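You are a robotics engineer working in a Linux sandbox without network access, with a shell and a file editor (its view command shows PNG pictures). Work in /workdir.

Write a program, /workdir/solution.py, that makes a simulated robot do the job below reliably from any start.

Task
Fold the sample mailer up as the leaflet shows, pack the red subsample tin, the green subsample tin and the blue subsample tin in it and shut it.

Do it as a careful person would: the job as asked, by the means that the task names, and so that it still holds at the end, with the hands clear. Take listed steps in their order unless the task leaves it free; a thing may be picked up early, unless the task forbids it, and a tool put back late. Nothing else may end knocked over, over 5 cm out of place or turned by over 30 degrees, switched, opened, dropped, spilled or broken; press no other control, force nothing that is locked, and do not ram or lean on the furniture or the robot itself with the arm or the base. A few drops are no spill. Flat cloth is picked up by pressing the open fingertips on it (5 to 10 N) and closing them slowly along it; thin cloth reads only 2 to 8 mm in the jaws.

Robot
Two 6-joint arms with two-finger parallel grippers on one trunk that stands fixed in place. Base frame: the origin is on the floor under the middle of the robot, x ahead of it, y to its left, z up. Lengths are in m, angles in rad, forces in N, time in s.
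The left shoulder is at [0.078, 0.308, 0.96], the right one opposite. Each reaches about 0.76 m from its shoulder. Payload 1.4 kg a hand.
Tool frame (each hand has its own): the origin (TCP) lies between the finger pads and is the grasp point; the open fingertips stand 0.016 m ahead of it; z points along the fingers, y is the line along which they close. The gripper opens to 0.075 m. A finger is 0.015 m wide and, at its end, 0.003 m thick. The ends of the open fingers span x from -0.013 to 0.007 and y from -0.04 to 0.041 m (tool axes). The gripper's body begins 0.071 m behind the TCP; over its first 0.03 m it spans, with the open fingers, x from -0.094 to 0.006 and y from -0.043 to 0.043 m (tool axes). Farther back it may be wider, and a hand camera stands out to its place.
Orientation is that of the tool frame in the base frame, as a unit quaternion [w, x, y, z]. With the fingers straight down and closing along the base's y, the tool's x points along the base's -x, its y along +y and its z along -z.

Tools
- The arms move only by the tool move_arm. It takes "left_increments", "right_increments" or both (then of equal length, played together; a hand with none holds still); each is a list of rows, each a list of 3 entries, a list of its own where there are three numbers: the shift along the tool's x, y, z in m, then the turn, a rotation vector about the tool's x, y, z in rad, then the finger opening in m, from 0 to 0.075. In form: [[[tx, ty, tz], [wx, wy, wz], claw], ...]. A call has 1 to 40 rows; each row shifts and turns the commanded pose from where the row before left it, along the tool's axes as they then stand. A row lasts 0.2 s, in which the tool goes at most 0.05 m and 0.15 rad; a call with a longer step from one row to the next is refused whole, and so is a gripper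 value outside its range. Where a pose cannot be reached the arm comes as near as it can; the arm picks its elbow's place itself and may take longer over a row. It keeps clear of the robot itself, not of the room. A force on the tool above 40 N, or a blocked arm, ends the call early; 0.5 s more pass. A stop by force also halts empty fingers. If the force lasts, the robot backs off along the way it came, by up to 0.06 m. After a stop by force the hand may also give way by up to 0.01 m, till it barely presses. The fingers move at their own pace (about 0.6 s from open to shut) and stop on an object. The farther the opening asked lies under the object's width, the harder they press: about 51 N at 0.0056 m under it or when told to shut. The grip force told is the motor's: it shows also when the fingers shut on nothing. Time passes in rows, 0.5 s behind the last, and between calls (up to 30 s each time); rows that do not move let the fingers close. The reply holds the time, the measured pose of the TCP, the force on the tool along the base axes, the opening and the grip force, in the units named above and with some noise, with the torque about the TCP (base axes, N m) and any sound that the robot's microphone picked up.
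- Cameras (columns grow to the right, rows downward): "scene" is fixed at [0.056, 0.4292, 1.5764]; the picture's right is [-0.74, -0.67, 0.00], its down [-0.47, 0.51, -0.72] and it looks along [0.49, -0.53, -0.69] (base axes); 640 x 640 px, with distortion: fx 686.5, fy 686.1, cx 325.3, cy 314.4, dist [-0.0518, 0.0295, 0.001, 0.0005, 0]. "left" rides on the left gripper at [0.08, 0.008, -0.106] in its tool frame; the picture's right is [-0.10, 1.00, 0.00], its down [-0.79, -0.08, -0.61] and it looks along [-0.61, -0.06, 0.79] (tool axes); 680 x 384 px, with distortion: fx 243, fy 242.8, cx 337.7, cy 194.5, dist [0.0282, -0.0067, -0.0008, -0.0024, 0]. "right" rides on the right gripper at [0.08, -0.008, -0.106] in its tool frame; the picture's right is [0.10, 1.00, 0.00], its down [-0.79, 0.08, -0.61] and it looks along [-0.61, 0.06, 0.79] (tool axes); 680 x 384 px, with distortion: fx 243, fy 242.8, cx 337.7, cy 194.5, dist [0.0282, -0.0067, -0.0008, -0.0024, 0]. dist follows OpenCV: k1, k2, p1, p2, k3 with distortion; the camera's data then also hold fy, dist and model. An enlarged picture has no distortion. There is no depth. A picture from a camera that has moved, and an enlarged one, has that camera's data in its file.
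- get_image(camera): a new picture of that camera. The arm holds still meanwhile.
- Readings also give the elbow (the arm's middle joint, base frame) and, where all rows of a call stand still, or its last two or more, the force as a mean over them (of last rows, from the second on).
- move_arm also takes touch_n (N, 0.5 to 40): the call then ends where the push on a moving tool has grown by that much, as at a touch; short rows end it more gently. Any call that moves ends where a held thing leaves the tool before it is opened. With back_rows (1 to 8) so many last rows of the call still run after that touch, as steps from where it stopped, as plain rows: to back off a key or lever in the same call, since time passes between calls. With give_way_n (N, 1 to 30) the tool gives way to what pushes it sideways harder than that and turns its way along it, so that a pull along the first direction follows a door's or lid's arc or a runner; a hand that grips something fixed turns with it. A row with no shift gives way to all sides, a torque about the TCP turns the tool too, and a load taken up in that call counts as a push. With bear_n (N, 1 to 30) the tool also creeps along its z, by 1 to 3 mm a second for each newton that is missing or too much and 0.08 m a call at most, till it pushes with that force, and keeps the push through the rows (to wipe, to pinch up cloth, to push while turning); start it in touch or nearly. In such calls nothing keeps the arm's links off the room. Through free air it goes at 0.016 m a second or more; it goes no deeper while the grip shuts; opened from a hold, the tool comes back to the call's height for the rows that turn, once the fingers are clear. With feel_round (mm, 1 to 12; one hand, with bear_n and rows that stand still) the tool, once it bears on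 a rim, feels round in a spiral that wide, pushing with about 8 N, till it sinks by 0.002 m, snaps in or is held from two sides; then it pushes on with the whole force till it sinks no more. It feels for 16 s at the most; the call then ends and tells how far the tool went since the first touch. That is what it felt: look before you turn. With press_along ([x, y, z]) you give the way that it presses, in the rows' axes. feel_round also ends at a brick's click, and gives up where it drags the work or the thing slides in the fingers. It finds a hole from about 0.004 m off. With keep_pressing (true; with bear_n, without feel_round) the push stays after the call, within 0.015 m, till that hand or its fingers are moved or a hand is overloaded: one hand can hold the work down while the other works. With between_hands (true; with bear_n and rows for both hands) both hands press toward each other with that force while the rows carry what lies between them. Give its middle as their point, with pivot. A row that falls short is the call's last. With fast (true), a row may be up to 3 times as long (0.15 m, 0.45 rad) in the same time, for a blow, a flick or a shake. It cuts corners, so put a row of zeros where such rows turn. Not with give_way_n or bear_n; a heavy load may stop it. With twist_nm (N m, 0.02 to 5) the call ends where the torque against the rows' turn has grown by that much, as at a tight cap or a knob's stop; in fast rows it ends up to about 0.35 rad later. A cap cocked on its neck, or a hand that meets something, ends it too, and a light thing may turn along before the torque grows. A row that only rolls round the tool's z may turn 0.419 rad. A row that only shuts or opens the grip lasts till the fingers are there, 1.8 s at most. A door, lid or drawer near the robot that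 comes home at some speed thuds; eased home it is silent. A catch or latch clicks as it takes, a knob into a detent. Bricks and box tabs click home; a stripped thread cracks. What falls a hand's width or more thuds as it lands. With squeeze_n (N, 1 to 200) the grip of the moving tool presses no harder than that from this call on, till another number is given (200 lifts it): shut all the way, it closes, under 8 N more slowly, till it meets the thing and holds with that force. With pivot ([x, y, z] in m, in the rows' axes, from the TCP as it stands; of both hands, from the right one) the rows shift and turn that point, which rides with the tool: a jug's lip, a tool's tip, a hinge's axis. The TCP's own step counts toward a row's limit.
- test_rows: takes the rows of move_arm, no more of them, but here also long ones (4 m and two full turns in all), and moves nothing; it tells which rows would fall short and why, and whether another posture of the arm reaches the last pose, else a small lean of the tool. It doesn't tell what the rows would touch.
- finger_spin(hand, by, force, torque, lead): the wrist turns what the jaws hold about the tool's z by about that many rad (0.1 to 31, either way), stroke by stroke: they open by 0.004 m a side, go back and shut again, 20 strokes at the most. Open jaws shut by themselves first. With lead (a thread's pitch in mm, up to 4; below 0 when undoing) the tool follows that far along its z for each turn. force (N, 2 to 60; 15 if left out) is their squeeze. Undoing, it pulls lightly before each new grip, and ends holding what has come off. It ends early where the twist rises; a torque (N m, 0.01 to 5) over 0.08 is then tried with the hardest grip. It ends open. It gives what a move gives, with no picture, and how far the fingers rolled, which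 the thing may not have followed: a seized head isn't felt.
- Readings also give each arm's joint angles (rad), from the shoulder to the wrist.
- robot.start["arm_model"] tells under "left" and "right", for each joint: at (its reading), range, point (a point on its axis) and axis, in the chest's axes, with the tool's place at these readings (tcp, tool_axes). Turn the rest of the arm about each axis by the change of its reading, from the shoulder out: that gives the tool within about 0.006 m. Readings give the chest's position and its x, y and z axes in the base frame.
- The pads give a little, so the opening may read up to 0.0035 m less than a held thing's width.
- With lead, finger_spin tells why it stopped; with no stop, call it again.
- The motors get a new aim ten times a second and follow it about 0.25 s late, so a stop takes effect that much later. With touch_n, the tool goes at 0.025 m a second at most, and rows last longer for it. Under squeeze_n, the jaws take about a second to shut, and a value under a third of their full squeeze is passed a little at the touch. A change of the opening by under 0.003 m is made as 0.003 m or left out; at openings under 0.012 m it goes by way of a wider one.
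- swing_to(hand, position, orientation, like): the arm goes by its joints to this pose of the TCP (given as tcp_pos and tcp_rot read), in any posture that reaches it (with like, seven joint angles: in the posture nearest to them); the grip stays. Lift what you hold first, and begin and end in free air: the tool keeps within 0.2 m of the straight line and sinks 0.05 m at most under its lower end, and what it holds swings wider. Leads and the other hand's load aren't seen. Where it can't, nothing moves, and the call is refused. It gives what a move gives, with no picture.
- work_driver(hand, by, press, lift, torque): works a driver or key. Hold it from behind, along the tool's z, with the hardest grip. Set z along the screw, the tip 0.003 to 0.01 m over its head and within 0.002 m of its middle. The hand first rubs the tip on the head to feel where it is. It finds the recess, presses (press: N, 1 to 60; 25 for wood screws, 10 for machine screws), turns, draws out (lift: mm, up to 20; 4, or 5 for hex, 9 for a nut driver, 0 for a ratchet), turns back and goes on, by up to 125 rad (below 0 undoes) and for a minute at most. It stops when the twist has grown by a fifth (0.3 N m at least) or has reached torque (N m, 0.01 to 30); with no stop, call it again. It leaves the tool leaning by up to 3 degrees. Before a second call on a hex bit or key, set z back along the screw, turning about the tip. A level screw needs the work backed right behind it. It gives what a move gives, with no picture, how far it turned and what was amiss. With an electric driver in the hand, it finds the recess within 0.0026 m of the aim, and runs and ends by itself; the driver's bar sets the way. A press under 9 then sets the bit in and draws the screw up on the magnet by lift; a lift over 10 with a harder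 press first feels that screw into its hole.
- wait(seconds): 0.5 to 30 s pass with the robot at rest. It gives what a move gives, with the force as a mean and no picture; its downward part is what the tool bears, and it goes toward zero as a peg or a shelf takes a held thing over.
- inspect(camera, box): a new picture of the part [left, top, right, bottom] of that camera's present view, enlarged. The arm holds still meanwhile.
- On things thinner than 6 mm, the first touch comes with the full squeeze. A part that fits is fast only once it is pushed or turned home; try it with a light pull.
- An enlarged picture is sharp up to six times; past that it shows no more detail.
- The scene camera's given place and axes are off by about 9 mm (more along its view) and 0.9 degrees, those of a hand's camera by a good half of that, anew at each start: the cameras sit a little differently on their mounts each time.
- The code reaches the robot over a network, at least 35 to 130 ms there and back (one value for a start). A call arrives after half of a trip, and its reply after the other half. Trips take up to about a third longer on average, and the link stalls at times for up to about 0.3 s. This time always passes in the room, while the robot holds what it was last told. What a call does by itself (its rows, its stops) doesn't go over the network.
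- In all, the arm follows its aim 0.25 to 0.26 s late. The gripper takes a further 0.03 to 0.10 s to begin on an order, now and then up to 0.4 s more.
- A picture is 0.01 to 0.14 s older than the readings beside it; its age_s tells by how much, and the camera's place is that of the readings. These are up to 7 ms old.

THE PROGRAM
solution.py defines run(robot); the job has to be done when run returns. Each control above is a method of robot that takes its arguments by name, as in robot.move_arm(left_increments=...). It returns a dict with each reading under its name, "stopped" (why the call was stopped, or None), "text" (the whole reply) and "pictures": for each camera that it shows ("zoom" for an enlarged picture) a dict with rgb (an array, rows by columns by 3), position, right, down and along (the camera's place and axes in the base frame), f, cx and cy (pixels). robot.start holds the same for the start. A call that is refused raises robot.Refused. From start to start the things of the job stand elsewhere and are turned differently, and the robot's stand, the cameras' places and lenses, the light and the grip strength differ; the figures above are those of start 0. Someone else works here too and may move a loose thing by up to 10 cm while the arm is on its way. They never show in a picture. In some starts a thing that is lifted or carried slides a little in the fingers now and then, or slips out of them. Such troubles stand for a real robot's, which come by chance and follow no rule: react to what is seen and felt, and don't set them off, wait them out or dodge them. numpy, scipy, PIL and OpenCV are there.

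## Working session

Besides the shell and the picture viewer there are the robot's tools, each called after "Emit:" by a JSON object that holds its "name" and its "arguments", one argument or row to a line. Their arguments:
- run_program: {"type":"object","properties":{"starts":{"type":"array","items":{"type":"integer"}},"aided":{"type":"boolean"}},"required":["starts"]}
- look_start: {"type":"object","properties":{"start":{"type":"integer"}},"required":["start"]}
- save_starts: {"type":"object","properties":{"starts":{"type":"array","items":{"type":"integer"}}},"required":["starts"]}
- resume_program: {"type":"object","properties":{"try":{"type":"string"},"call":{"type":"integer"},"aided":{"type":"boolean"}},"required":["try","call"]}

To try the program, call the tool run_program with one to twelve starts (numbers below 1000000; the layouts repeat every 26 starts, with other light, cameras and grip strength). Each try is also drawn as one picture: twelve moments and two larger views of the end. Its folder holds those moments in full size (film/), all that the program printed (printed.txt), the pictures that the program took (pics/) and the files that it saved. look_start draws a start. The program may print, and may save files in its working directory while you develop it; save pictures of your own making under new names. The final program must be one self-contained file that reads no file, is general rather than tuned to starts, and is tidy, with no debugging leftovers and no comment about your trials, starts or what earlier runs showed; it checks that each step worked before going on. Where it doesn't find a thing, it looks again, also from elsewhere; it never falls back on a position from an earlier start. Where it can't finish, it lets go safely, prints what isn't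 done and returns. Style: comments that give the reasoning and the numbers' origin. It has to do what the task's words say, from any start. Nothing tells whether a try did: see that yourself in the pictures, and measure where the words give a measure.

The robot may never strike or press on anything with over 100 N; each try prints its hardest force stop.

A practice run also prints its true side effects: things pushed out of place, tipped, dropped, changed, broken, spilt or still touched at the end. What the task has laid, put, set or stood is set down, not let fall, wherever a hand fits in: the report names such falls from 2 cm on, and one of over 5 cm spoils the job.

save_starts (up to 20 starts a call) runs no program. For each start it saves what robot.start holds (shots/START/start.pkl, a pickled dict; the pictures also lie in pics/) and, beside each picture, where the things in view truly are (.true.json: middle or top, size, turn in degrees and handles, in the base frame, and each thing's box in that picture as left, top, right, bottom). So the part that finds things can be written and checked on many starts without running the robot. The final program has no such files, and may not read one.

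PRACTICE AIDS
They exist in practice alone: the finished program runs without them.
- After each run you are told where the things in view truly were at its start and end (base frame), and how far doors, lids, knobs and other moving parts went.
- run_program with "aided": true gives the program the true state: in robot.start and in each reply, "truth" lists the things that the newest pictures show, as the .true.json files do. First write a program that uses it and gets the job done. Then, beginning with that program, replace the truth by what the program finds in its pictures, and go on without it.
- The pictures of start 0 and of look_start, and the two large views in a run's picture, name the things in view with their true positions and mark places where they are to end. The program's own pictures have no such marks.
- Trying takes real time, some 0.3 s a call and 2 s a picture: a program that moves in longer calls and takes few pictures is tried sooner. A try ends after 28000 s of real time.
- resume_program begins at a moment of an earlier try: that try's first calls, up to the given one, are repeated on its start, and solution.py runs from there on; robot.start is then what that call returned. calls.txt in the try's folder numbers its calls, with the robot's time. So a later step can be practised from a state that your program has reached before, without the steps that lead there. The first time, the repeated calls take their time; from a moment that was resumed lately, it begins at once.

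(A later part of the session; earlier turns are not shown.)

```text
truly, parts that move: sample mailer right front ear turns from 90 (shut) to 0 (open) degrees: -0 at the start, -0 to 141.1 on the way, 89.4 at the end; sample mailer right outer wall turns from 90 (shut) to 0 (open) degrees: -0 at the start, -0.1 to 90.4 on the way, 89.5 at the end; sample mailer front wall turns from 90 (shut) to 0 (open) degrees: 0 at the start, 0 to 102.1 on the way, 89.3 at the end; sample mailer right wall top turns from 90 (shut) to 0 (open) degrees: -0 at the start, -0.8 to 98.2 on the way, 93.9 at the end; sample mailer right inner wall turns from 90 (shut) to 0 (open) degrees: -0 at the start, -0 to 110.4 on the way, 85.4 at the end; sample mailer right back ear turns from 90 (shut) to 0 (open) degrees: 0 at the start, -74.7 to 136.1 on the way, 89.5 at the end; sample mailer back wall turns from 90 (shut) to 0 (open) degrees: -0 at the start, -0.1 to 161.5 on the way, 91.2 at the end; sample mailer left front ear turns from 90 (shut) to 0 (open) degrees: -0 at the start, -0 to 135 on the way, 89.4 at the end

start 51: the program ran to its end; ended at 1733 s after 971 calls; force stops 0; side effects: mailer on the floor; plot tin2 on the floor; plot tin3 on the floor; picture: runs/132_start51/film.png
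truly, at the start (base frame, m): sample mailer middle [0.453, -0.077, 0.741], turned -99.0 degrees; subsample tin middle [0.425, 0.196, 0.749], turned -178.0 degrees; sample mailer inside top [0.456, -0.078, 0.743], turned -99.0 degrees; subsample tin middle [0.508, 0.218, 0.749], turned -147.0 degrees; subsample tin middle [0.611, -0.343, 0.749], turned 21.0 degrees; sample mailer right front ear middle [0.357, -0.176, 0.741], turned to -0.0 degrees (shut 90.0, open 0.0); sample mailer front wall middle [0.373, -0.065, 0.741], turned to 0.0 degrees (shut 90.0, open 0.0); sample mailer right outer wall middle [0.434, -0.198, 0.741], turned to -0.0 degrees (shut 90.0, open 0.0); sample mailer right wall top middle [0.429, -0.23, 0.741], turned to -0.0 degrees (shut 90.0, open 0.0); sample mailer right inner wall middle [0.424, -0.261, 0.741], turned to -0.0 degrees (shut 90.0, open 0.0); sample mailer left front ear middle [0.392, 0.046, 0.741], turned to -0.0 degrees (shut 90.0, open 0.0); sample mailer right back ear middle [0.513, -0.2, 0.741], turned to 0.0 degrees (shut 90.0, open 0.0); sample mailer back wall middle [0.532, -0.09, 0.741], turned to -0.0 degrees (shut 90.0, open 0.0); sample mailer left outer wall middle [0.471, 0.044, 0.741], turned to -0.0 degrees (shut 90.0, open 0.0); sample mailer left wall top middle [0.476, 0.076, 0.741], turned to -0.0 degrees (shut 90.0, open 0.0); sample mailer left back ear middle [0.548, 0.022, 0.741], turned to 0.0 degrees (shut 90.0, open 0.0)
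truly, at the end (base frame, m): sample mailer middle [0.407, -0.018, 0.053], turned -102.0 degrees; subsample tin middle [0.335, -0.003, 0.016], turned 22.0 degrees; sample mailer inside top [0.406, -0.018, 0.057], turned -102.0 degrees; subsample tin middle [0.342, 0.045, 0.016], turned 18.0 degrees; subsample tin middle [0.307, -0.055, 0.02], turned 71.0 degrees
truly, parts that move: sample mailer right front ear turns from 90 (shut) to 0 (open) degrees: -0 at the start, -0 to 140.2 on the way, 89.4 at the end; sample mailer front wall turns from 90 (shut) to 0 (open) degrees: 0 at the start, 0 to 104.1 on the way, 91.3 at the end; sample mailer right outer wall turns from 90 (shut) to 0 (open) degrees: -0 at the start, -0.2 to 90.5 on the way, 89.5 at the end; sample mailer right wall top turns from 90 (shut) to 0 (open) degrees: -0 at the start, -0.6 to 98.7 on the way, 90.9 at the end; sample mailer right inner wall turns from 90 (shut) to 0 (open) degrees: -0 at the start, -0 to 110.9 on the way, 88.4 at the end; sample mailer left front ear turns from 90 (shut) to 0 (open) degrees: -0 at the start, -0 to 134.1 on the way, 89.5 at the end; sample mailer right back ear turns from 90 (shut) to 0 (open) degrees: 0 at the start, -73.8 to 139 on the way, 89.5 at the end; sample mailer back wall turns from 90 (shut) to 0 (open) degrees: -0 at the start, -0 to 161.2 on the way, 91.3 at the end

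start 78: the program ran to its end; ended at 1325 s after 759 calls; force stops 0; side effects: none; picture: runs/132_start78/film.png
truly, at the start (base frame, m): sample mailer middle [0.474, -0.143, 0.741], turned -88.0 degrees; subsample tin middle [0.545, 0.081, 0.749], turned 179.0 degrees; sample mailer inside top [0.478, -0.143, 0.743], turned -88.0 degrees; subsample tin middle [0.511, 0.187, 0.749], turned 0.0 degrees; subsample tin middle [0.594, -0.366, 0.749], turned 173.0 degrees; sample mailer right front ear middle [0.398, -0.258, 0.741], turned to -0.0 degrees (shut 90.0, open 0.0); sample mailer front wall middle [0.394, -0.146, 0.741], turned to -0.0 degrees (shut 90.0, open 0.0); sample mailer right outer wall middle [0.477, -0.266, 0.741], turned to -0.0 degrees (shut 90.0, open 0.0); sample mailer right wall top middle [0.478, -0.298, 0.741], turned to -0.0 degrees (shut 90.0, open 0.0); sample mailer right inner wall middle [0.479, -0.33, 0.741], turned to 0.0 degrees (shut 90.0, open 0.0); sample mailer left front ear middle [0.392, -0.033, 0.741], turned to -0.0 degrees (shut 90.0, open 0.0); sample mailer right back ear middle [0.556, -0.253, 0.741], turned to 0.0 degrees (shut 90.0, open 0.0); sample mailer back wall middle [0.555, -0.141, 0.741], turned to -0.0 degrees (shut 90.0, open 0.0); sample mailer left outer wall middle [0.47, -0.021, 0.741], turned to -0.0 degrees (shut 90.0, open 0.0); sample mailer left wall top middle [0.469, 0.012, 0.741], turned to -0.0 degrees (shut 90.0, open 0.0); sample mailer left back ear middle [0.55, -0.029, 0.741], turned to 0.0 degrees (shut 90.0, open 0.0)
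truly, at the end (base frame, m): sample mailer middle [0.439, -0.032, 0.741], turned -92.0 degrees; subsample tin middle [0.439, -0.034, 0.752], turned 112.0 degrees; sample mailer inside top [0.443, -0.032, 0.743], turned -92.0 degrees; subsample tin middle [0.439, 0.012, 0.752], turned -79.0 degrees; subsample tin middle [0.433, -0.082, 0.752], turned -100.0 degrees; sample mailer left wall top middle [0.443, 0.059, 0.799], turned to 93.7 degrees (shut 90.0, open 0.0); sample mailer right wall top middle [0.436, -0.122, 0.799], turned to 93.6 degrees (shut 90.0, open 0.0); sample mailer left front ear middle [0.413, 0.06, 0.769], turned to 89.4 degrees (shut 90.0, open 0.0); sample mailer right front ear middle [0.406, -0.12, 0.769], turned to 89.4 degrees (shut 90.0, open 0.0); sample mailer left outer wall middle [0.443, 0.062, 0.771], turned to 89.5 degrees (shut 90.0, open 0.0); sample mailer right outer wall middle [0.435, -0.125, 0.771], turned to 89.5 degrees (shut 90.0, open 0.0); sample mailer left inner wall middle [0.443, 0.055, 0.771], turned to 85.6 degrees (shut 90.0, open 0.0); sample mailer left lid wing middle [0.444, 0.049, 0.776], turned to 93.8 degrees (shut 90.0, open 0.0); sample mailer right inner wall middle [0.436, -0.118, 0.771], turned to 85.7 degrees (shut 90.0, open 0.0); sample mailer right lid wing middle [0.437, -0.111, 0.776], turned to 96.9 degrees (shut 90.0, open 0.0); sample mailer right back ear middle [0.464, -0.123, 0.769], turned to 89.5 degrees (shut 90.0, open 0.0)
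truly, parts that move: sample mailer right front ear turns from 90 (shut) to 0 (open) degrees: -0 at the start, -0 to 140.7 on the way, 89.4 at the end; sample mailer front wall turns from 90 (shut) to 0 (open) degrees: -0 at the start, -0 to 103 on the way, 89.3 at the end; sample mailer right outer wall turns from 90 (shut) to 0 (open) degrees: -0 at the start, -0.1 to 90.4 on the way, 89.5 at the end; sample mailer right wall top turns from 90 (shut) to 0 (open) degrees: -0 at the start, -1.1 to 95.1 on the way, 93.6 at the end; sample mailer right inner wall turns from 90 (shut) to 0 (open) degrees: 0 at the start, 0 to 111.5 on the way, 85.7 at the end; sample mailer left front ear turns from 90 (shut) to 0 (open) degrees: -0 at the start, -0 to 135.3 on the way, 89.4 at the end; sample mailer right back ear turns from 90 (shut) to 0 (open) degrees: 0 at the start, -73.6 to 142 on the way, 89.5 at the end; sample mailer back wall turns from 90 (shut) to 0 (open) degrees: -0 at the start, -0.1 to 161.2 on the way, 91.2 at the end

start 85: the program ran to its end; ended at 1407 s after 798 calls; force stops 0; side effects: none; picture: runs/132_start85/film.png
truly, at the start (base frame, m): sample mailer middle [0.431, -0.236, 0.741], turned -79.0 degrees; subsample tin middle [0.626, -0.026, 0.749], turned 157.0 degrees; sample mailer inside top [0.435, -0.236, 0.743], turned -79.0 degrees; subsample tin middle [0.658, 0.099, 0.749], turned 166.0 degrees; subsample tin middle [0.379, -0.482, 0.749], turned 156.0 degrees; sample mailer front wall middle [0.353, -0.252, 0.741], turned to 0.0 degrees (shut 90.0, open 0.0); sample mailer right front ear middle [0.375, -0.362, 0.741], turned to -0.0 degrees (shut 90.0, open 0.0); sample mailer left front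 ear middle [0.332, -0.141, 0.741], turned to -0.0 degrees (shut 90.0, open 0.0); sample mailer right outer wall middle [0.455, -0.357, 0.741], turned to -0.0 degrees (shut 90.0, open 0.0); sample mailer left outer wall middle [0.408, -0.116, 0.741], turned to -0.0 degrees (shut 90.0, open 0.0); sample mailer right wall top middle [0.461, -0.388, 0.741], turned to -0.0 degrees (shut 90.0, open 0.0); sample mailer left wall top middle [0.402, -0.084, 0.741], turned to -0.0 degrees (shut 90.0, open 0.0); sample mailer right inner wall middle [0.467, -0.419, 0.741], turned to -0.0 degrees (shut 90.0, open 0.0); sample mailer back wall middle [0.51, -0.221, 0.741], turned to -0.0 degrees (shut 90.0, open 0.0); sample mailer left inner wall middle [0.396, -0.053, 0.741], turned to -0.0 degrees (shut 90.0, open 0.0); sample mailer right back ear middle [0.53, -0.332, 0.741], turned to 0.0 degrees (shut 90.0, open 0.0)
truly, at the end (base frame, m): sample mailer middle [0.414, -0.037, 0.741], turned -95.0 degrees; subsample tin middle [0.411, -0.036, 0.752], turned 93.0 degrees; sample mailer inside top [0.418, -0.038, 0.743], turned -95.0 degrees; subsample tin middle [0.419, 0.015, 0.752], turned 91.0 degrees; subsample tin middle [0.409, -0.082, 0.752], turned -88.0 degrees; sample mailer right wall top middle [0.406, -0.127, 0.799], turned to 93.5 degrees (shut 90.0, open 0.0); sample mailer left wall top middle [0.423, 0.053, 0.799], turned to 93.5 degrees (shut 90.0, open 0.0); sample mailer right outer wall middle [0.406, -0.13, 0.771], turned to 89.5 degrees (shut 90.0, open 0.0); sample mailer right front ear middle [0.377, -0.124, 0.769], turned to 89.4 degrees (shut 90.0, open 0.0); sample mailer right inner wall middle [0.406, -0.123, 0.771], turned to 85.8 degrees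 (shut 90.0, open 0.0); sample mailer right lid wing middle [0.408, -0.117, 0.776], turned to 95.0 degrees (shut 90.0, open 0.0); sample mailer left front ear middle [0.394, 0.055, 0.769], turned to 89.4 degrees (shut 90.0, open 0.0); sample mailer left outer wall middle [0.423, 0.056, 0.771], turned to 89.5 degrees (shut 90.0, open 0.0); sample mailer left inner wall middle [0.423, 0.049, 0.771], turned to 85.8 degrees (shut 90.0, open 0.0); sample mailer left lid wing middle [0.423, 0.043, 0.776], turned to 94.5 degrees (shut 90.0, open 0.0); sample mailer lid middle [0.415, -0.037, 0.797], turned to 91.5 degrees (shut 90.0, open 0.0)
truly, parts that move: sample mailer front wall turns from 90 (shut) to 0 (open) degrees: 0 at the start, 0 to 106.3 on the way, 89.3 at the end; sample mailer right front ear turns from 90 (shut) to 0 (open) degrees: -0 at the start, -0 to 143.5 on the way, 89.4 at the end; sample mailer left front ear turns from 90 (shut) to 0 (open) degrees: -0 at the start, -0 to 131.9 on the way, 89.4 at the end; sample mailer right outer wall turns from 90 (shut) to 0 (open) degrees: -0 at the start, -0.1 to 90.5 on the way, 89.5 at the end; sample mailer left outer wall turns from 90 (shut) to 0 (open) degrees: -0 at the start, -0.1 to 90.5 on the way, 89.5 at the end; sample mailer right wall top turns from 90 (shut) to 0 (open) degrees: -0 at the start, -0.9 to 99.1 on the way, 93.5 at the end; sample mailer left wall top turns from 90 (shut) to 0 (open) degrees: -0 at the start, -0.9 to 97.5 on the way, 93.5 at the end; sample mailer right inner wall turns from 90 (shut) to 0 (open) degrees: -0 at the start, -0 to 105.7 on the way, 85.8 at the end

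start 70: the program ran to its end; ended at 1287 s after 812 calls; force stops 0; side effects: mailer front is still touched; picture: runs/132_start70/film.png
truly, at the start (base frame, m): sample mailer middle [0.488, -0.065, 0.741], turned 98.0 degrees; subsample tin middle [0.449, 0.197, 0.749], turned -142.0 degrees; sample mailer inside top [0.484, -0.066, 0.743], turned 98.0 degrees; subsample tin middle [0.431, 0.301, 0.749], turned -116.0 degrees; subsample tin middle [0.348, -0.286, 0.749], turned 64.0 degrees; sample mailer right lid wing middle [0.316, 0.016, 0.741], turned to 0.0 degrees (shut 90.0, open 0.0); sample mailer right back ear middle [0.394, 0.036, 0.741], turned to 0.0 degrees (shut 90.0, open 0.0); sample mailer right inner wall middle [0.463, 0.12, 0.741], turned to 0.0 degrees (shut 90.0, open 0.0); sample mailer right wall top middle [0.467, 0.088, 0.741], turned to -0.0 degrees (shut 90.0, open 0.0); sample mailer left lid wing middle [0.343, -0.189, 0.741], turned to 0.0 degrees (shut 90.0, open 0.0); sample mailer right outer wall middle [0.471, 0.056, 0.741], turned to -0.0 degrees (shut 90.0, open 0.0); sample mailer tuck flap middle [0.255, -0.096, 0.741], turned to -0.0 degrees (shut 90.0, open 0.0); sample mailer lid middle [0.33, -0.086, 0.741], turned to -0.0 degrees (shut 90.0, open 0.0); sample mailer left back ear middle [0.424, -0.187, 0.741], turned to 0.0 degrees (shut 90.0, open 0.0); sample mailer back wall middle [0.408, -0.076, 0.741], turned to -0.0 degrees (shut 90.0, open 0.0); sample mailer right front ear middle [0.551, 0.057, 0.741], turned to -0.0 degrees (shut 90.0, open 0.0)
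truly, at the end (base frame, m): sample mailer middle [0.432, -0.036, 0.741], turned -95.0 degrees; subsample tin middle [0.523, 0.323, 0.749], turned -124.0 degrees; sample mailer inside top [0.436, -0.036, 0.743], turned -95.0 degrees; subsample tin middle [0.422, 0.322, 0.749], turned -112.0 degrees; subsample tin middle [0.346, -0.379, 0.749], turned 45.0 degrees; sample mailer right front ear middle [0.391, -0.126, 0.771], turned to 79.5 degrees (shut 90.0, open 0.0); sample mailer front wall middle [0.378, -0.031, 0.77], turned to 85.6 degrees (shut 90.0, open 0.0); sample mailer right back ear middle [0.453, -0.133, 0.77], turned to 77.1 degrees (shut 90.0, open 0.0); sample mailer right outer wall middle [0.42, -0.158, 0.742], turned to 0.7 degrees (shut 90.0, open 0.0); sample mailer right wall top middle [0.417, -0.19, 0.742], turned to -0.3 degrees (shut 90.0, open 0.0); sample mailer back wall middle [0.483, -0.04, 0.771], turned to 88.9 degrees (shut 90.0, open 0.0); sample mailer right lid wing middle [0.478, -0.143, 0.85], turned to -6.7 degrees (shut 90.0, open 0.0); sample mailer lid middle [0.485, -0.041, 0.849], turned to -0.3 degrees (shut 90.0, open 0.0); sample mailer right inner wall middle [0.414, -0.22, 0.749], turned to 13.4 degrees (shut 90.0, open 0.0); sample mailer left front ear middle [0.409, 0.06, 0.771], turned to 82.9 degrees (shut 90.0, open 0.0); sample mailer left back ear middle [0.47, 0.053, 0.77], turned to 85.4 degrees (shut 90.0, open 0.0)
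truly, parts that move: sample mailer right lid wing turns from 90 (shut) to 0 (open) degrees: 0 at the start, -23.3 to 27.6 on the way, -6.7 at the end; sample mailer right back ear turns from 90 (shut) to 0 (open) degrees: 0 at the start, -73.4 to 133.3 on the way, 77.1 at the end; sample mailer right inner wall turns from 90 (shut) to 0 (open) degrees: 0 at the start, 0 to 38.7 on the way, 13.4 at the end; sample mailer right wall top turns from 90 (shut) to 0 (open) degrees: -0 at the start, -0.6 to 2.2 on the way, -0.3 at the end; sample mailer left lid wing turns from 90 (shut) to 0 (open) degrees: 0 at the start, -0.1 to 0.4 on the way, 0.2 at the end; sample mailer right outer wall turns from 90 (shut) to 0 (open) degrees: -0 at the start, -0.2 to 1.8 on the way, 0.7 at the end; sample mailer tuck flap turns from 90 (shut) to 0 (open) degrees: -0 at the start, -0 to 0.1 on the way, 0 at the end; sample mailer lid turns from 90 (shut) to 0 (open) degrees: -0 at the start, -12.2 to 7.4 on the way, -0.3 at the end

start 91: the program ran to its end; ended at 1616 s after 921 calls; force stops 0; side effects: none; picture: runs/132_start91/film.png
truly, at the start (base frame, m): sample mailer middle [0.375, -0.171, 0.741], turned -136.0 degrees; subsample tin middle [0.294, 0.106, 0.749], turned -40.0 degrees; sample mailer inside top [0.378, -0.174, 0.743], turned -136.0 degrees; subsample tin middle [0.541, 0.161, 0.749], turned 125.0 degrees; subsample tin middle [0.544, -0.459, 0.749], turned 126.0 degrees; sample mailer right outer wall middle [0.286, -0.255, 0.741], turned to -0.0 degrees (shut 90.0, open 0.0); sample mailer right wall top middle [0.263, -0.278, 0.741], turned to -0.0 degrees (shut 90.0, open 0.0); sample mailer right back ear middle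 [0.348, -0.306, 0.741], turned to 0.0 degrees (shut 90.0, open 0.0); sample mailer right front ear middle [0.239, -0.191, 0.741], turned to -0.0 degrees (shut 90.0, open 0.0); sample mailer back wall middle [0.431, -0.229, 0.741], turned to -0.0 degrees (shut 90.0, open 0.0); sample mailer front wall middle [0.32, -0.113, 0.741], turned to 0.0 degrees (shut 90.0, open 0.0); sample mailer right inner wall middle [0.24, -0.299, 0.741], turned to -0.0 degrees (shut 90.0, open 0.0); sample mailer left front ear middle [0.402, -0.036, 0.741], turned to -0.0 degrees (shut 90.0, open 0.0); sample mailer right lid wing middle [0.411, -0.357, 0.741], turned to 0.0 degrees (shut 90.0, open 0.0); sample mailer lid middle [0.485, -0.286, 0.741], turned to -0.0 degrees (shut 90.0, open 0.0); sample mailer left outer wall middle [0.464, -0.086, 0.741], turned to -0.0 degrees (shut 90.0, open 0.0)
truly, at the end (base frame, m): sample mailer middle [0.419, -0.033, 0.741], turned -95.0 degrees; subsample tin middle [0.417, -0.035, 0.752], turned -106.0 degrees; sample mailer inside top [0.423, -0.033, 0.743], turned -95.0 degrees; subsample tin middle [0.419, 0.009, 0.752], turned 46.0 degrees; subsample tin middle [0.415, -0.078, 0.752], turned -132.0 degrees; sample mailer right wall top middle [0.41, -0.122, 0.799], turned to 93.8 degrees (shut 90.0, open 0.0); sample mailer left wall top middle [0.427, 0.057, 0.799], turned to 93.4 degrees (shut 90.0, open 0.0); sample mailer right front ear middle [0.381, -0.12, 0.769], turned to 89.4 degrees (shut 90.0, open 0.0); sample mailer right outer wall middle [0.41, -0.126, 0.771], turned to 89.5 degrees (shut 90.0, open 0.0); sample mailer right inner wall middle [0.411, -0.119, 0.771], turned to 85.5 degrees (shut 90.0, open 0.0);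 sample mailer right lid wing middle [0.412, -0.112, 0.776], turned to 96.1 degrees (shut 90.0, open 0.0); sample mailer left front ear middle [0.398, 0.06, 0.769], turned to 89.4 degrees (shut 90.0, open 0.0); sample mailer left outer wall middle [0.428, 0.06, 0.771], turned to 89.5 degrees (shut 90.0, open 0.0); sample mailer left inner wall middle [0.427, 0.053, 0.771], turned to 85.9 degrees (shut 90.0, open 0.0); sample mailer left lid wing middle [0.428, 0.047, 0.776], turned to 94.3 degrees (shut 90.0, open 0.0); sample mailer lid middle [0.419, -0.033, 0.797], turned to 91.5 degrees (shut 90.0, open 0.0)
truly, parts that move: sample mailer right outer wall turns from 90 (shut) to 0 (open) degrees: -0 at the start, -0.2 to 90.5 on the way, 89.5 at the end; sample mailer right wall top turns from 90 (shut) to 0 (open) degrees: -0 at the start, -0.8 to 94.9 on the way, 93.8 at the end; sample mailer right back ear turns from 90 (shut) to 0 (open) degrees: 0 at the start, -71.7 to 134.7 on the way, 89.5 at the end; sample mailer right front ear turns from 90 (shut) to 0 (open) degrees: -0 at the start, -0 to 135.8 on the way, 89.4 at the end; sample mailer back wall turns from 90 (shut) to 0 (open) degrees: -0 at the start, -0.1 to 160.5 on the way, 91.2 at the end; sample mailer front wall turns from 90 (shut) to 0 (open) degrees: 0 at the start, 0 to 108.4 on the way, 89.3 at the end; sample mailer right inner wall turns from 90 (shut) to 0 (open) degrees: -0 at the start, -0 to 110.9 on the way, 85.5 at the end; sample mailer left front ear turns from 90 (shut) to 0 (open) degrees: -0 at the start, -0.1 to 141.8 on the way, 89.4 at the end

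start 98: the program ran to its end; ended at 1432 s after 807 calls; force stops 0; side effects: none; picture: runs/132_start98/film.png
truly, at the start (base frame, m): sample mailer middle [0.485, -0.113, 0.741], turned 50.0 degrees; subsample tin middle [0.506, 0.1, 0.749], turned -42.0 degrees; sample mailer inside top [0.482, -0.11, 0.743], turned 50.0 degrees; subsample tin middle [0.412, 0.194, 0.749], turned 155.0 degrees; subsample tin middle [0.445, -0.557, 0.749], turned -172.0 degrees; sample mailer left inner wall middle [0.366, -0.256, 0.741], turned to -0.0 degrees (shut 90.0, open 0.0); sample mailer tuck flap middle [0.306, 0.038, 0.741], turned to -0.0 degrees (shut 90.0, open 0.0); sample mailer left wall top middle [0.386, -0.232, 0.741], turned to -0.0 degrees (shut 90.0, open 0.0); sample mailer left outer wall middle [0.407, -0.207, 0.741], turned to -0.0 degrees (shut 90.0, open 0.0); sample mailer lid middle [0.363, -0.01, 0.741], turned to -0.0 degrees (shut 90.0, open 0.0); sample mailer right lid wing middle [0.43, 0.069, 0.741], turned to 0.0 degrees (shut 90.0, open 0.0); sample mailer left front ear middle [0.474, -0.25, 0.741], turned to -0.0 degrees (shut 90.0, open 0.0); sample mailer left back ear middle [0.353, -0.148, 0.741], turned to 0.0 degrees (shut 90.0, open 0.0); sample mailer left lid wing middle [0.297, -0.089, 0.741], turned to 0.0 degrees (shut 90.0, open 0.0); sample mailer back wall middle [0.424, -0.061, 0.741], turned to -0.0 degrees (shut 90.0, open 0.0); sample mailer right back ear middle [0.497, 0.024, 0.741], turned to 0.0 degrees (shut 90.0, open 0.0)
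truly, at the end (base frame, m): sample mailer middle [0.414, -0.029, 0.741], turned -96.0 degrees; subsample tin middle [0.416, -0.031, 0.752], turned -111.0 degrees; sample mailer inside top [0.418, -0.03, 0.743], turned -96.0 degrees; subsample tin middle [0.42, 0.021, 0.752], turned 75.0 degrees; subsample tin middle [0.409, -0.081, 0.752], turned -55.0 degrees; sample mailer right wall top middle [0.405, -0.119, 0.799], turned to 92.8 degrees (shut 90.0, open 0.0); sample mailer left wall top middle [0.423, 0.061, 0.799], turned to 93.2 degrees (shut 90.0, open 0.0); sample mailer left front ear middle [0.393, 0.063, 0.769], turned to 89.4 degrees (shut 90.0, open 0.0); sample mailer right front ear middle [0.376, -0.116, 0.769], turned to 89.4 degrees (shut 90.0, open 0.0); sample mailer right outer wall middle [0.404, -0.122, 0.771], turned to 89.5 degrees (shut 90.0, open 0.0); sample mailer left outer wall middle [0.423, 0.064, 0.771], turned to 89.5 degrees (shut 90.0, open 0.0); sample mailer left inner wall middle [0.422, 0.057, 0.771], turned to 86.1 degrees (shut 90.0, open 0.0); sample mailer right inner wall middle [0.405, -0.115, 0.771], turned to 86.5 degrees (shut 90.0, open 0.0); sample mailer left lid wing middle [0.423, 0.05, 0.776], turned to 95.6 degrees (shut 90.0, open 0.0); sample mailer right lid wing middle [0.407, -0.109, 0.776], turned to 94.7 degrees (shut 90.0, open 0.0); sample mailer lid middle [0.414, -0.029, 0.797], turned to 91.5 degrees (shut 90.0, open 0.0)
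truly, parts that move: sample mailer left inner wall turns from 90 (shut) to 0 (open) degrees: -0 at the start, -0 to 111.7 on the way, 86.1 at the end; sample mailer tuck flap turns from 90 (shut) to 0 (open) degrees: -0 at the start, -0 to 116.8 on the way, 88.1 at the end; sample mailer left wall top turns from 90 (shut) to 0 (open) degrees: -0 at the start, -1 to 95.1 on the way, 93.2 at the end; sample mailer left outer wall turns from 90 (shut) to 0 (open) degrees: -0 at the start, -0.1 to 90.5 on the way, 89.5 at the end; sample mailer lid turns from 90 (shut) to 0 (open) degrees: -0 at the start, -47.3 to 91.5 on the way, 91.5 at the end; sample mailer right lid wing turns from 90 (shut) to 0 (open) degrees: 0 at the start, -23.6 to 161.4 on the way, 94.7 at the end; sample mailer left front ear turns from 90 (shut) to 0 (open) degrees: -0 at the start, -0 to 133.1 on the way, 89.4 at the end; sample mailer left back ear turns from 90 (shut) to 0 (open) degrees: 0 at the start, -73.7 to 140 on the way, 89.5 at the end

start 81: the program ran to its end; ended at 1362 s after 769 calls; force stops 0; side effects: none; picture: runs/132_start81/film.png
truly, at the start (base frame, m): sample mailer middle [0.466, -0.072, 0.741], turned -98.0 degrees; subsample tin middle [0.501, 0.233, 0.749], turned 121.0 degrees; sample mailer inside top [0.47, -0.072, 0.743], turned -98.0 degrees; subsample tin middle [0.524, 0.308, 0.749], turned -115.0 degrees; subsample tin middle [0.641, -0.327, 0.749], turned -10.0 degrees; sample mailer left front ear middle [0.403, 0.051, 0.741], turned to -0.0 degrees (shut 90.0, open 0.0); sample mailer left inner wall middle [0.492, 0.113, 0.741], turned to -0.0 degrees (shut 90.0, open 0.0); sample mailer left wall top middle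 [0.487, 0.082, 0.741], turned to -0.0 degrees (shut 90.0, open 0.0); sample mailer left outer wall middle [0.483, 0.05, 0.741], turned to -0.0 degrees (shut 90.0, open 0.0); sample mailer front wall middle [0.387, -0.061, 0.741], turned to 0.0 degrees (shut 90.0, open 0.0); sample mailer right inner wall middle [0.441, -0.256, 0.741], turned to -0.0 degrees (shut 90.0, open 0.0); sample mailer left back ear middle [0.56, 0.029, 0.741], turned to 0.0 degrees (shut 90.0, open 0.0); sample mailer right wall top middle [0.445, -0.225, 0.741], turned to -0.0 degrees (shut 90.0, open 0.0); sample mailer right front ear middle [0.373, -0.172, 0.741], turned to -0.0 degrees (shut 90.0, open 0.0); sample mailer back wall middle [0.546, -0.082, 0.741], turned to -0.0 degrees (shut 90.0, open 0.0); sample mailer right outer wall middle [0.45, -0.193, 0.741], turned to -0.0 degrees (shut 90.0, open 0.0)
truly, at the end (base frame, m): sample mailer middle [0.404, -0.032, 0.741], turned -91.0 degrees; subsample tin middle [0.404, -0.034, 0.752], turned 40.0 degrees; sample mailer inside top [0.408, -0.032, 0.743], turned -91.0 degrees; subsample tin middle [0.408, 0.017, 0.752], turned 153.0 degrees; subsample tin middle [0.403, -0.077, 0.752], turned 81.0 degrees; sample mailer right wall top middle [0.403, -0.122, 0.799], turned to 93.5 degrees (shut 90.0, open 0.0); sample mailer left wall top middle [0.406, 0.058, 0.799], turned to 93.3 degrees (shut 90.0, open 0.0); sample mailer right front ear middle [0.373, -0.121, 0.769], turned to 89.4 degrees (shut 90.0, open 0.0); sample mailer left front ear middle [0.377, 0.059, 0.769], turned to 89.4 degrees (shut 90.0, open 0.0); sample mailer right outer wall middle [0.403, -0.125, 0.771], turned to 89.5 degrees (shut 90.0, open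 0.0); sample mailer left outer wall middle [0.406, 0.062, 0.771], turned to 89.5 degrees (shut 90.0, open 0.0); sample mailer right inner wall middle [0.403, -0.118, 0.771], turned to 85.8 degrees (shut 90.0, open 0.0); sample mailer right lid wing middle [0.404, -0.113, 0.776], turned to 93.8 degrees (shut 90.0, open 0.0); sample mailer left inner wall middle [0.406, 0.054, 0.771], turned to 86.0 degrees (shut 90.0, open 0.0); sample mailer left lid wing middle [0.407, 0.048, 0.776], turned to 95.1 degrees (shut 90.0, open 0.0); sample mailer lid middle [0.405, -0.032, 0.797], turned to 91.5 degrees (shut 90.0, open 0.0)
truly, parts that move: sample mailer left front ear turns from 90 (shut) to 0 (open) degrees: -0 at the start, -0 to 139.1 on the way, 89.4 at the end; sample mailer left inner wall turns from 90 (shut) to 0 (open) degrees: -0 at the start, -0 to 111.4 on the way, 86 at the end; sample mailer left wall top turns from 90 (shut) to 0 (open) degrees: -0 at the start, -0.4 to 95 on the way, 93.3 at the end; sample mailer left outer wall turns from 90 (shut) to 0 (open) degrees: -0 at the start, -0.1 to 90.5 on the way, 89.5 at the end; sample mailer front wall turns from 90 (shut) to 0 (open) degrees: 0 at the start, 0 to 99.2 on the way, 89.3 at the end; sample mailer right inner wall turns from 90 (shut) to 0 (open) degrees: -0 at the start, -0 to 110.4 on the way, 85.8 at the end; sample mailer left back ear turns from 90 (shut) to 0 (open) degrees: 0 at the start, -76 to 138.1 on the way, 89.4 at the end; sample mailer right wall top turns from 90 (shut) to 0 (open) degrees: -0 at the start, -1.6 to 98.5 on the way, 93.5 at the end
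```

```bash
cd /workdir; python3 odd.py 132 | cut -c1-300
```

```text
== 132_start50 layout 24
37 put the red tin aside| TROUBLE 42 the red tin is not where it was 0.0719 0.0201 put_aside/pick_tin/pick_tin | 48 M144,39,21 | no red 52 0.14
55 put the red tin aside| no red 75 0.13| tins(6) r[1 4]
DONE
MB 188 calls 769 pics 186 time 1329 real 1308
== 132_start51 layout 25
607 pack the blue tin| 622 M-3,-2,0 | FAR 632 right hand out of reach, approached as far as the arm can row 1 (row 1: the arm can't take that pose from this posture; short by 0.0 m and 0.087 rad) | TROUBLE 632 an arm fell short of its way pack/set_in/jaws/send | 638 M8,-7,-1 | no blue 644 0.52
670 fold the right wing in | 696 M-7,-6,1 l=-14 rlw=50 
696 fold the right wing in | 719 M-8,-6,1 l=-14 rlw=92 
719 crease the left wing | 725 M-7,-3,0 | 738 M-9,-13,1 fw=93 !-1,-6 WIDE | 753 M-9,-13,2 l=-14 llw=54 !-1,-8 WIDE
753 fold the left wing in | 765 M-9,-11,1 l=-14 llw=100 !-2,-6 
765 fold the tuck flap | 777 M-9,-10,1 l=-13 tf=54 !-2,-5 
777 crease the lid | 783 M-9,-4,2 | 797 M-8,-21,-2 bw=92 l=47 tf=56 
797 put the tuck flap inside the front wall | 818 M-2,-113,4 l=31 tf=94 
818 put the tuck flap inside the front wall | SOUND 833 thud, thud, thud | 838 M-134,-186,6 bw=84 l=84 tf=94 !-108,-168 t88 WIDE
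838 press the lid shut | FAR 843 right hand out of reach, approached as far as the arm can row 3 (row 3: the arm would meet the robot's body; short by 0.009 m and 0.035 rad) | TROUBLE 843 an arm fell short of its way press_lid/_logged/move/send | 851 M-133,-180,6 bw=89 llw=96 !-107,-162 t88 ag0.61 W
851 press the lid shut | FAR 856 right hand out of reach, approached as far as the arm can row 8 (row 8: the arm would meet the robot's body; short by 0.01 m and 0.035 rad) | TROUBLE 856 an arm fell short of its way press_lid/_logged/move/send | 864 M-139,-176,6 bw=95 l=6 tf=180 rlw=0 llw=-0 !-113,-
864 crease the lid | FAR 872 right hand out of reach, approached as far as the arm can row 7 (row 7: the arm would meet the robot's body; short by 0.008 m and 0.0 rad) | TROUBLE 872 an arm fell short of its way crease_lid/crank/_logged/move/send | 880 M-135,-172,6 tf=187 !-110,-154 t88 WIDE
880 crease the lid | FAR 887 right hand out of reach, approached as far as the arm can row 3 (row 3: the arm would meet the robot's body; short by 0.008 m and 0.017 rad) | TROUBLE 887 an arm fell short of its way crease_lid/crank/_logged/move/send | 895 M-229,-181,6 l=1 tf=181 llw=5 !-203,-173 t88 W
895 crease the lid | FAR 898 right hand out of reach, approached as far as the arm can row 1 (row 1: the arm would meet the other arm; short by 0.027 m and 0.052 rad) | TROUBLE 898 an arm fell short of its way crease_lid/_settled/settle/send | KEY 899 the right forearm leant 4 N | 906 M-150,-173,6 !
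906 crease the lid | FAR 913 right hand out of reach, approached as far as the arm can row 9 (row 9: the arm would meet the robot's body; short by 0.005 m and 0.0 rad) | TROUBLE 913 an arm fell short of its way crease_lid/crank/_logged/move/send | 919 M-138,-173,6 !-113,-156 t88 
919 crease the lid | FAR 926 right hand out of reach, approached as far as the arm can row 8 (row 8: the arm would meet the robot's body; short by 0.008 m and 0.0 rad) | TROUBLE 926 an arm fell short of its way crease_lid/crank/_logged/move/send | 934 M-227,-181,6 l=6 !-201,-174 t88 ag0.66 WIDE
934 crease the lid | FAR 936 right hand out of reach, approached as far as the arm can row 9 (row 9: the arm would meet the other arm; short by 0.004 m and 0.0 rad) | TROUBLE 936 an arm fell short of its way crease_lid/_logged/move/send | KEY 937 the right forearm leant 4 N | 942 M-231,-187,6 llw=0 
942 crease the lid | KEY 944 the right forearm leant 4 N | FAR 945 right hand out of reach, approached as far as the arm can row 1 (row 1: the arm would meet the other arm; short by 0.036 m and 0.105 rad) | KEY 945 the right forearm leant 5 N | TROUBLE 945 an arm fell short of its way crease_lid/_se
953 crease the lid | FAR 955 right hand out of reach, approached as far as the arm can row 6 (row 6: the arm would meet the other arm; short by 0.012 m and 0.0 rad) | TROUBLE 955 an arm fell short of its way crease_lid/_logged/move/send | 961 M-201,-178,6 bw=90 !-176,-168 t88 
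961 crease the lid | FAR 963 right hand out of reach, approached as far as the arm can row 6 (row 6: the arm would meet the other arm; short by 0.004 m and 0.0 rad) | TROUBLE 963 an arm fell short of its way crease_lid/_logged/move/send | 971 M-205,-179,6 !-179,-169 t88 WIDE
GIVEN UP cannot crease the lid
MB 195 calls 971 pics 224 time 1732 real 1699
== 132_start68 layout 16
0 find the mailer and the tins | TROUBLE 21 the blank did not lie still to be measured survey/survey/calibrate/calibrate
21 find the mailer and the tins | TROUBLE 41 the blank did not lie still to be measured survey/survey/calibrate/calibrate
41 find the mailer and the tins | TROUBLE 61 the blank did not lie still to be measured survey/survey/calibrate/calibrate
61 find the mailer and the tins | TROUBLE 81 the blank did not lie still to be measured survey/survey/calibrate/calibrate
81 find the mailer and the tins | TROUBLE 101 the blank did not lie still to be measured survey/survey/calibrate/calibrate
101 find the mailer and the tins | TROUBLE 121 the blank did not lie still to be measured survey/survey/calibrate/calibrate
121 find the mailer and the tins | TROUBLE 141 the blank did not lie still to be measured survey/survey/calibrate/calibrate
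141 find the mailer and the tins | TROUBLE 161 the blank did not lie still to be measured survey/survey/calibrate/calibrate
161 find the mailer and the tins | TROUBLE 181 the blank did not lie still to be measured survey/survey/calibrate/calibrate
181 find the mailer and the tins | TROUBLE 201 the blank did not lie still to be measured survey/survey/calibrate/calibrate
GIVEN UP cannot find the mailer and the tins
MB 142 calls 201 pics 120 time 296 real 214
== 132_start70 layout 18
98 slide the blank within reach | 105 M-4,57,-166 | 112 M-58,5,-93 | 119 M-26,-50,-11 | 126 M-6,-10,-2 
126 slide the blank within reach | 133 M-0,-1,-0 
194 crease the front wall | 206 M-0,-3,-0 fw=3 
206 crease the front wall | 218 M-0,-4,-0 fw=3 
457 roll the left inner wall down till it clicks | 475 M7,-2,1 low=92 lwt=89 liw=44 | 490 M6,-3,2 low=51 lwt=59 liw=51 
490 roll the left inner wall down till it clicks | 508 M8,-4,1 low=69 lwt=72 liw=45 | 513 M6,-3,1 bw=91 low=51 lwt=62 liw=48 
GIVEN UP cannot roll the left inner wall down till it clicks
MB 187 calls 812 pics 146 time 1287 real 1325
== 132_start78 layout 0
DONE
MB 187 calls 759 pics 167 time 1325 real 1313
== 132_start81 layout 3
134 crease the right side flap | 146 M-0,2,-1 riw=6 
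146 crease the right side flap | 158 M1,2,-0 riw=16 
DONE
MB 193 calls 769 pics 177 time 1361 real 1369
== 132_start85 layout 7
462 roll the right inner wall down till it clicks | 476 M1,-10,-0 row=92 rwt=82 riw=57 | 491 M2,-11,-1 row=90 rwt=72 riw=67 
491 roll the right inner wall down till it clicks | 502 M0,-13,-0 rbe=82 row=91 rwt=84 riw=61 | 514 M0,-12,-0 rfe=88 rbe=89 row=89 rwt=79 riw=89 
DONE
MB 192 calls 798 pics 178 time 1406 real 1394
== 132_start91 layout 13
167 crease the back wall | 206 M-2,-2,1 fw=10 bw=2 
206 crease the back wall | 248 M-2,-2,1 fw=11 bw=2 
649 pack the red tin| TROUBLE 653 the red tin is not where it was 0.0723 0.0198 pack/set_in/pick_tin/pick_tin | 659 M0,-4,-0 | tins(9) r[-4 52] g[-3 1] b[-1 0]
668 pack the red tin| 683 M2,-3,-1 | 697 M0,-3,-0 | tins(9) r[-2 -2] g[-1 0] b[-1 0] @[ 4 -2]
888 put the tuck flap inside the front wall | 911 M7,0,1 l=90 tf=85 WIDE
DONE
MB 192 calls 921 pics 192 time 1616 real 1493
== 132_start95 layout 17
36 put the red tin aside | draw red | 49 M-54,18,-0 | tins(6) r[ 53 -13] g[-1 1] b[ 0 -1]
55 put the red tin aside | draw red | 67 M-54,18,-0 | no green 72 0.47
560 pack the red tin| TROUBLE 564 the red tin is not where it was 0.0723 0.0201 pack/set_in/pick_tin/pick_tin | 570 M-4,2,1 | tins(6) r[-49 86] g[-1 -1] b[-1 0]
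576 pack the red tin| 590 M-3,2,1 | 604 M-4,2,1 | tins(6) r[-2 -1] g[-1 0] b[-1 0] @[ 3 -2]
DONE
MB 188 calls 821 pics 201 time 1432 real 1374
== 132_start98 layout 20
75 slide the blank within reach | 82 M35,28,147 | 89 M65,-6,108 | 96 M65,-53,44 | 103 M20,-72,7 
103 slide the blank within reach | 110 M5,-11,3 | 117 M-0,-2,1 tf=8 
DONE
MB 186 calls 807 pics 175 time 1431 real 1349
```

```bash
cd /workdir && wc -l src/*.py dev.py e.py && cat src/f_job.py
```

```text
   396 src/a_arm.py
   255 src/b_cal.py
   123 src/c_mailer.py
   354 src/d_see.py
   193 src/dev.py
   717 src/e_hands.py
   474 src/f_job.py
     2 e.py
  2514 totalwc: dev.py: No such file or directory
```

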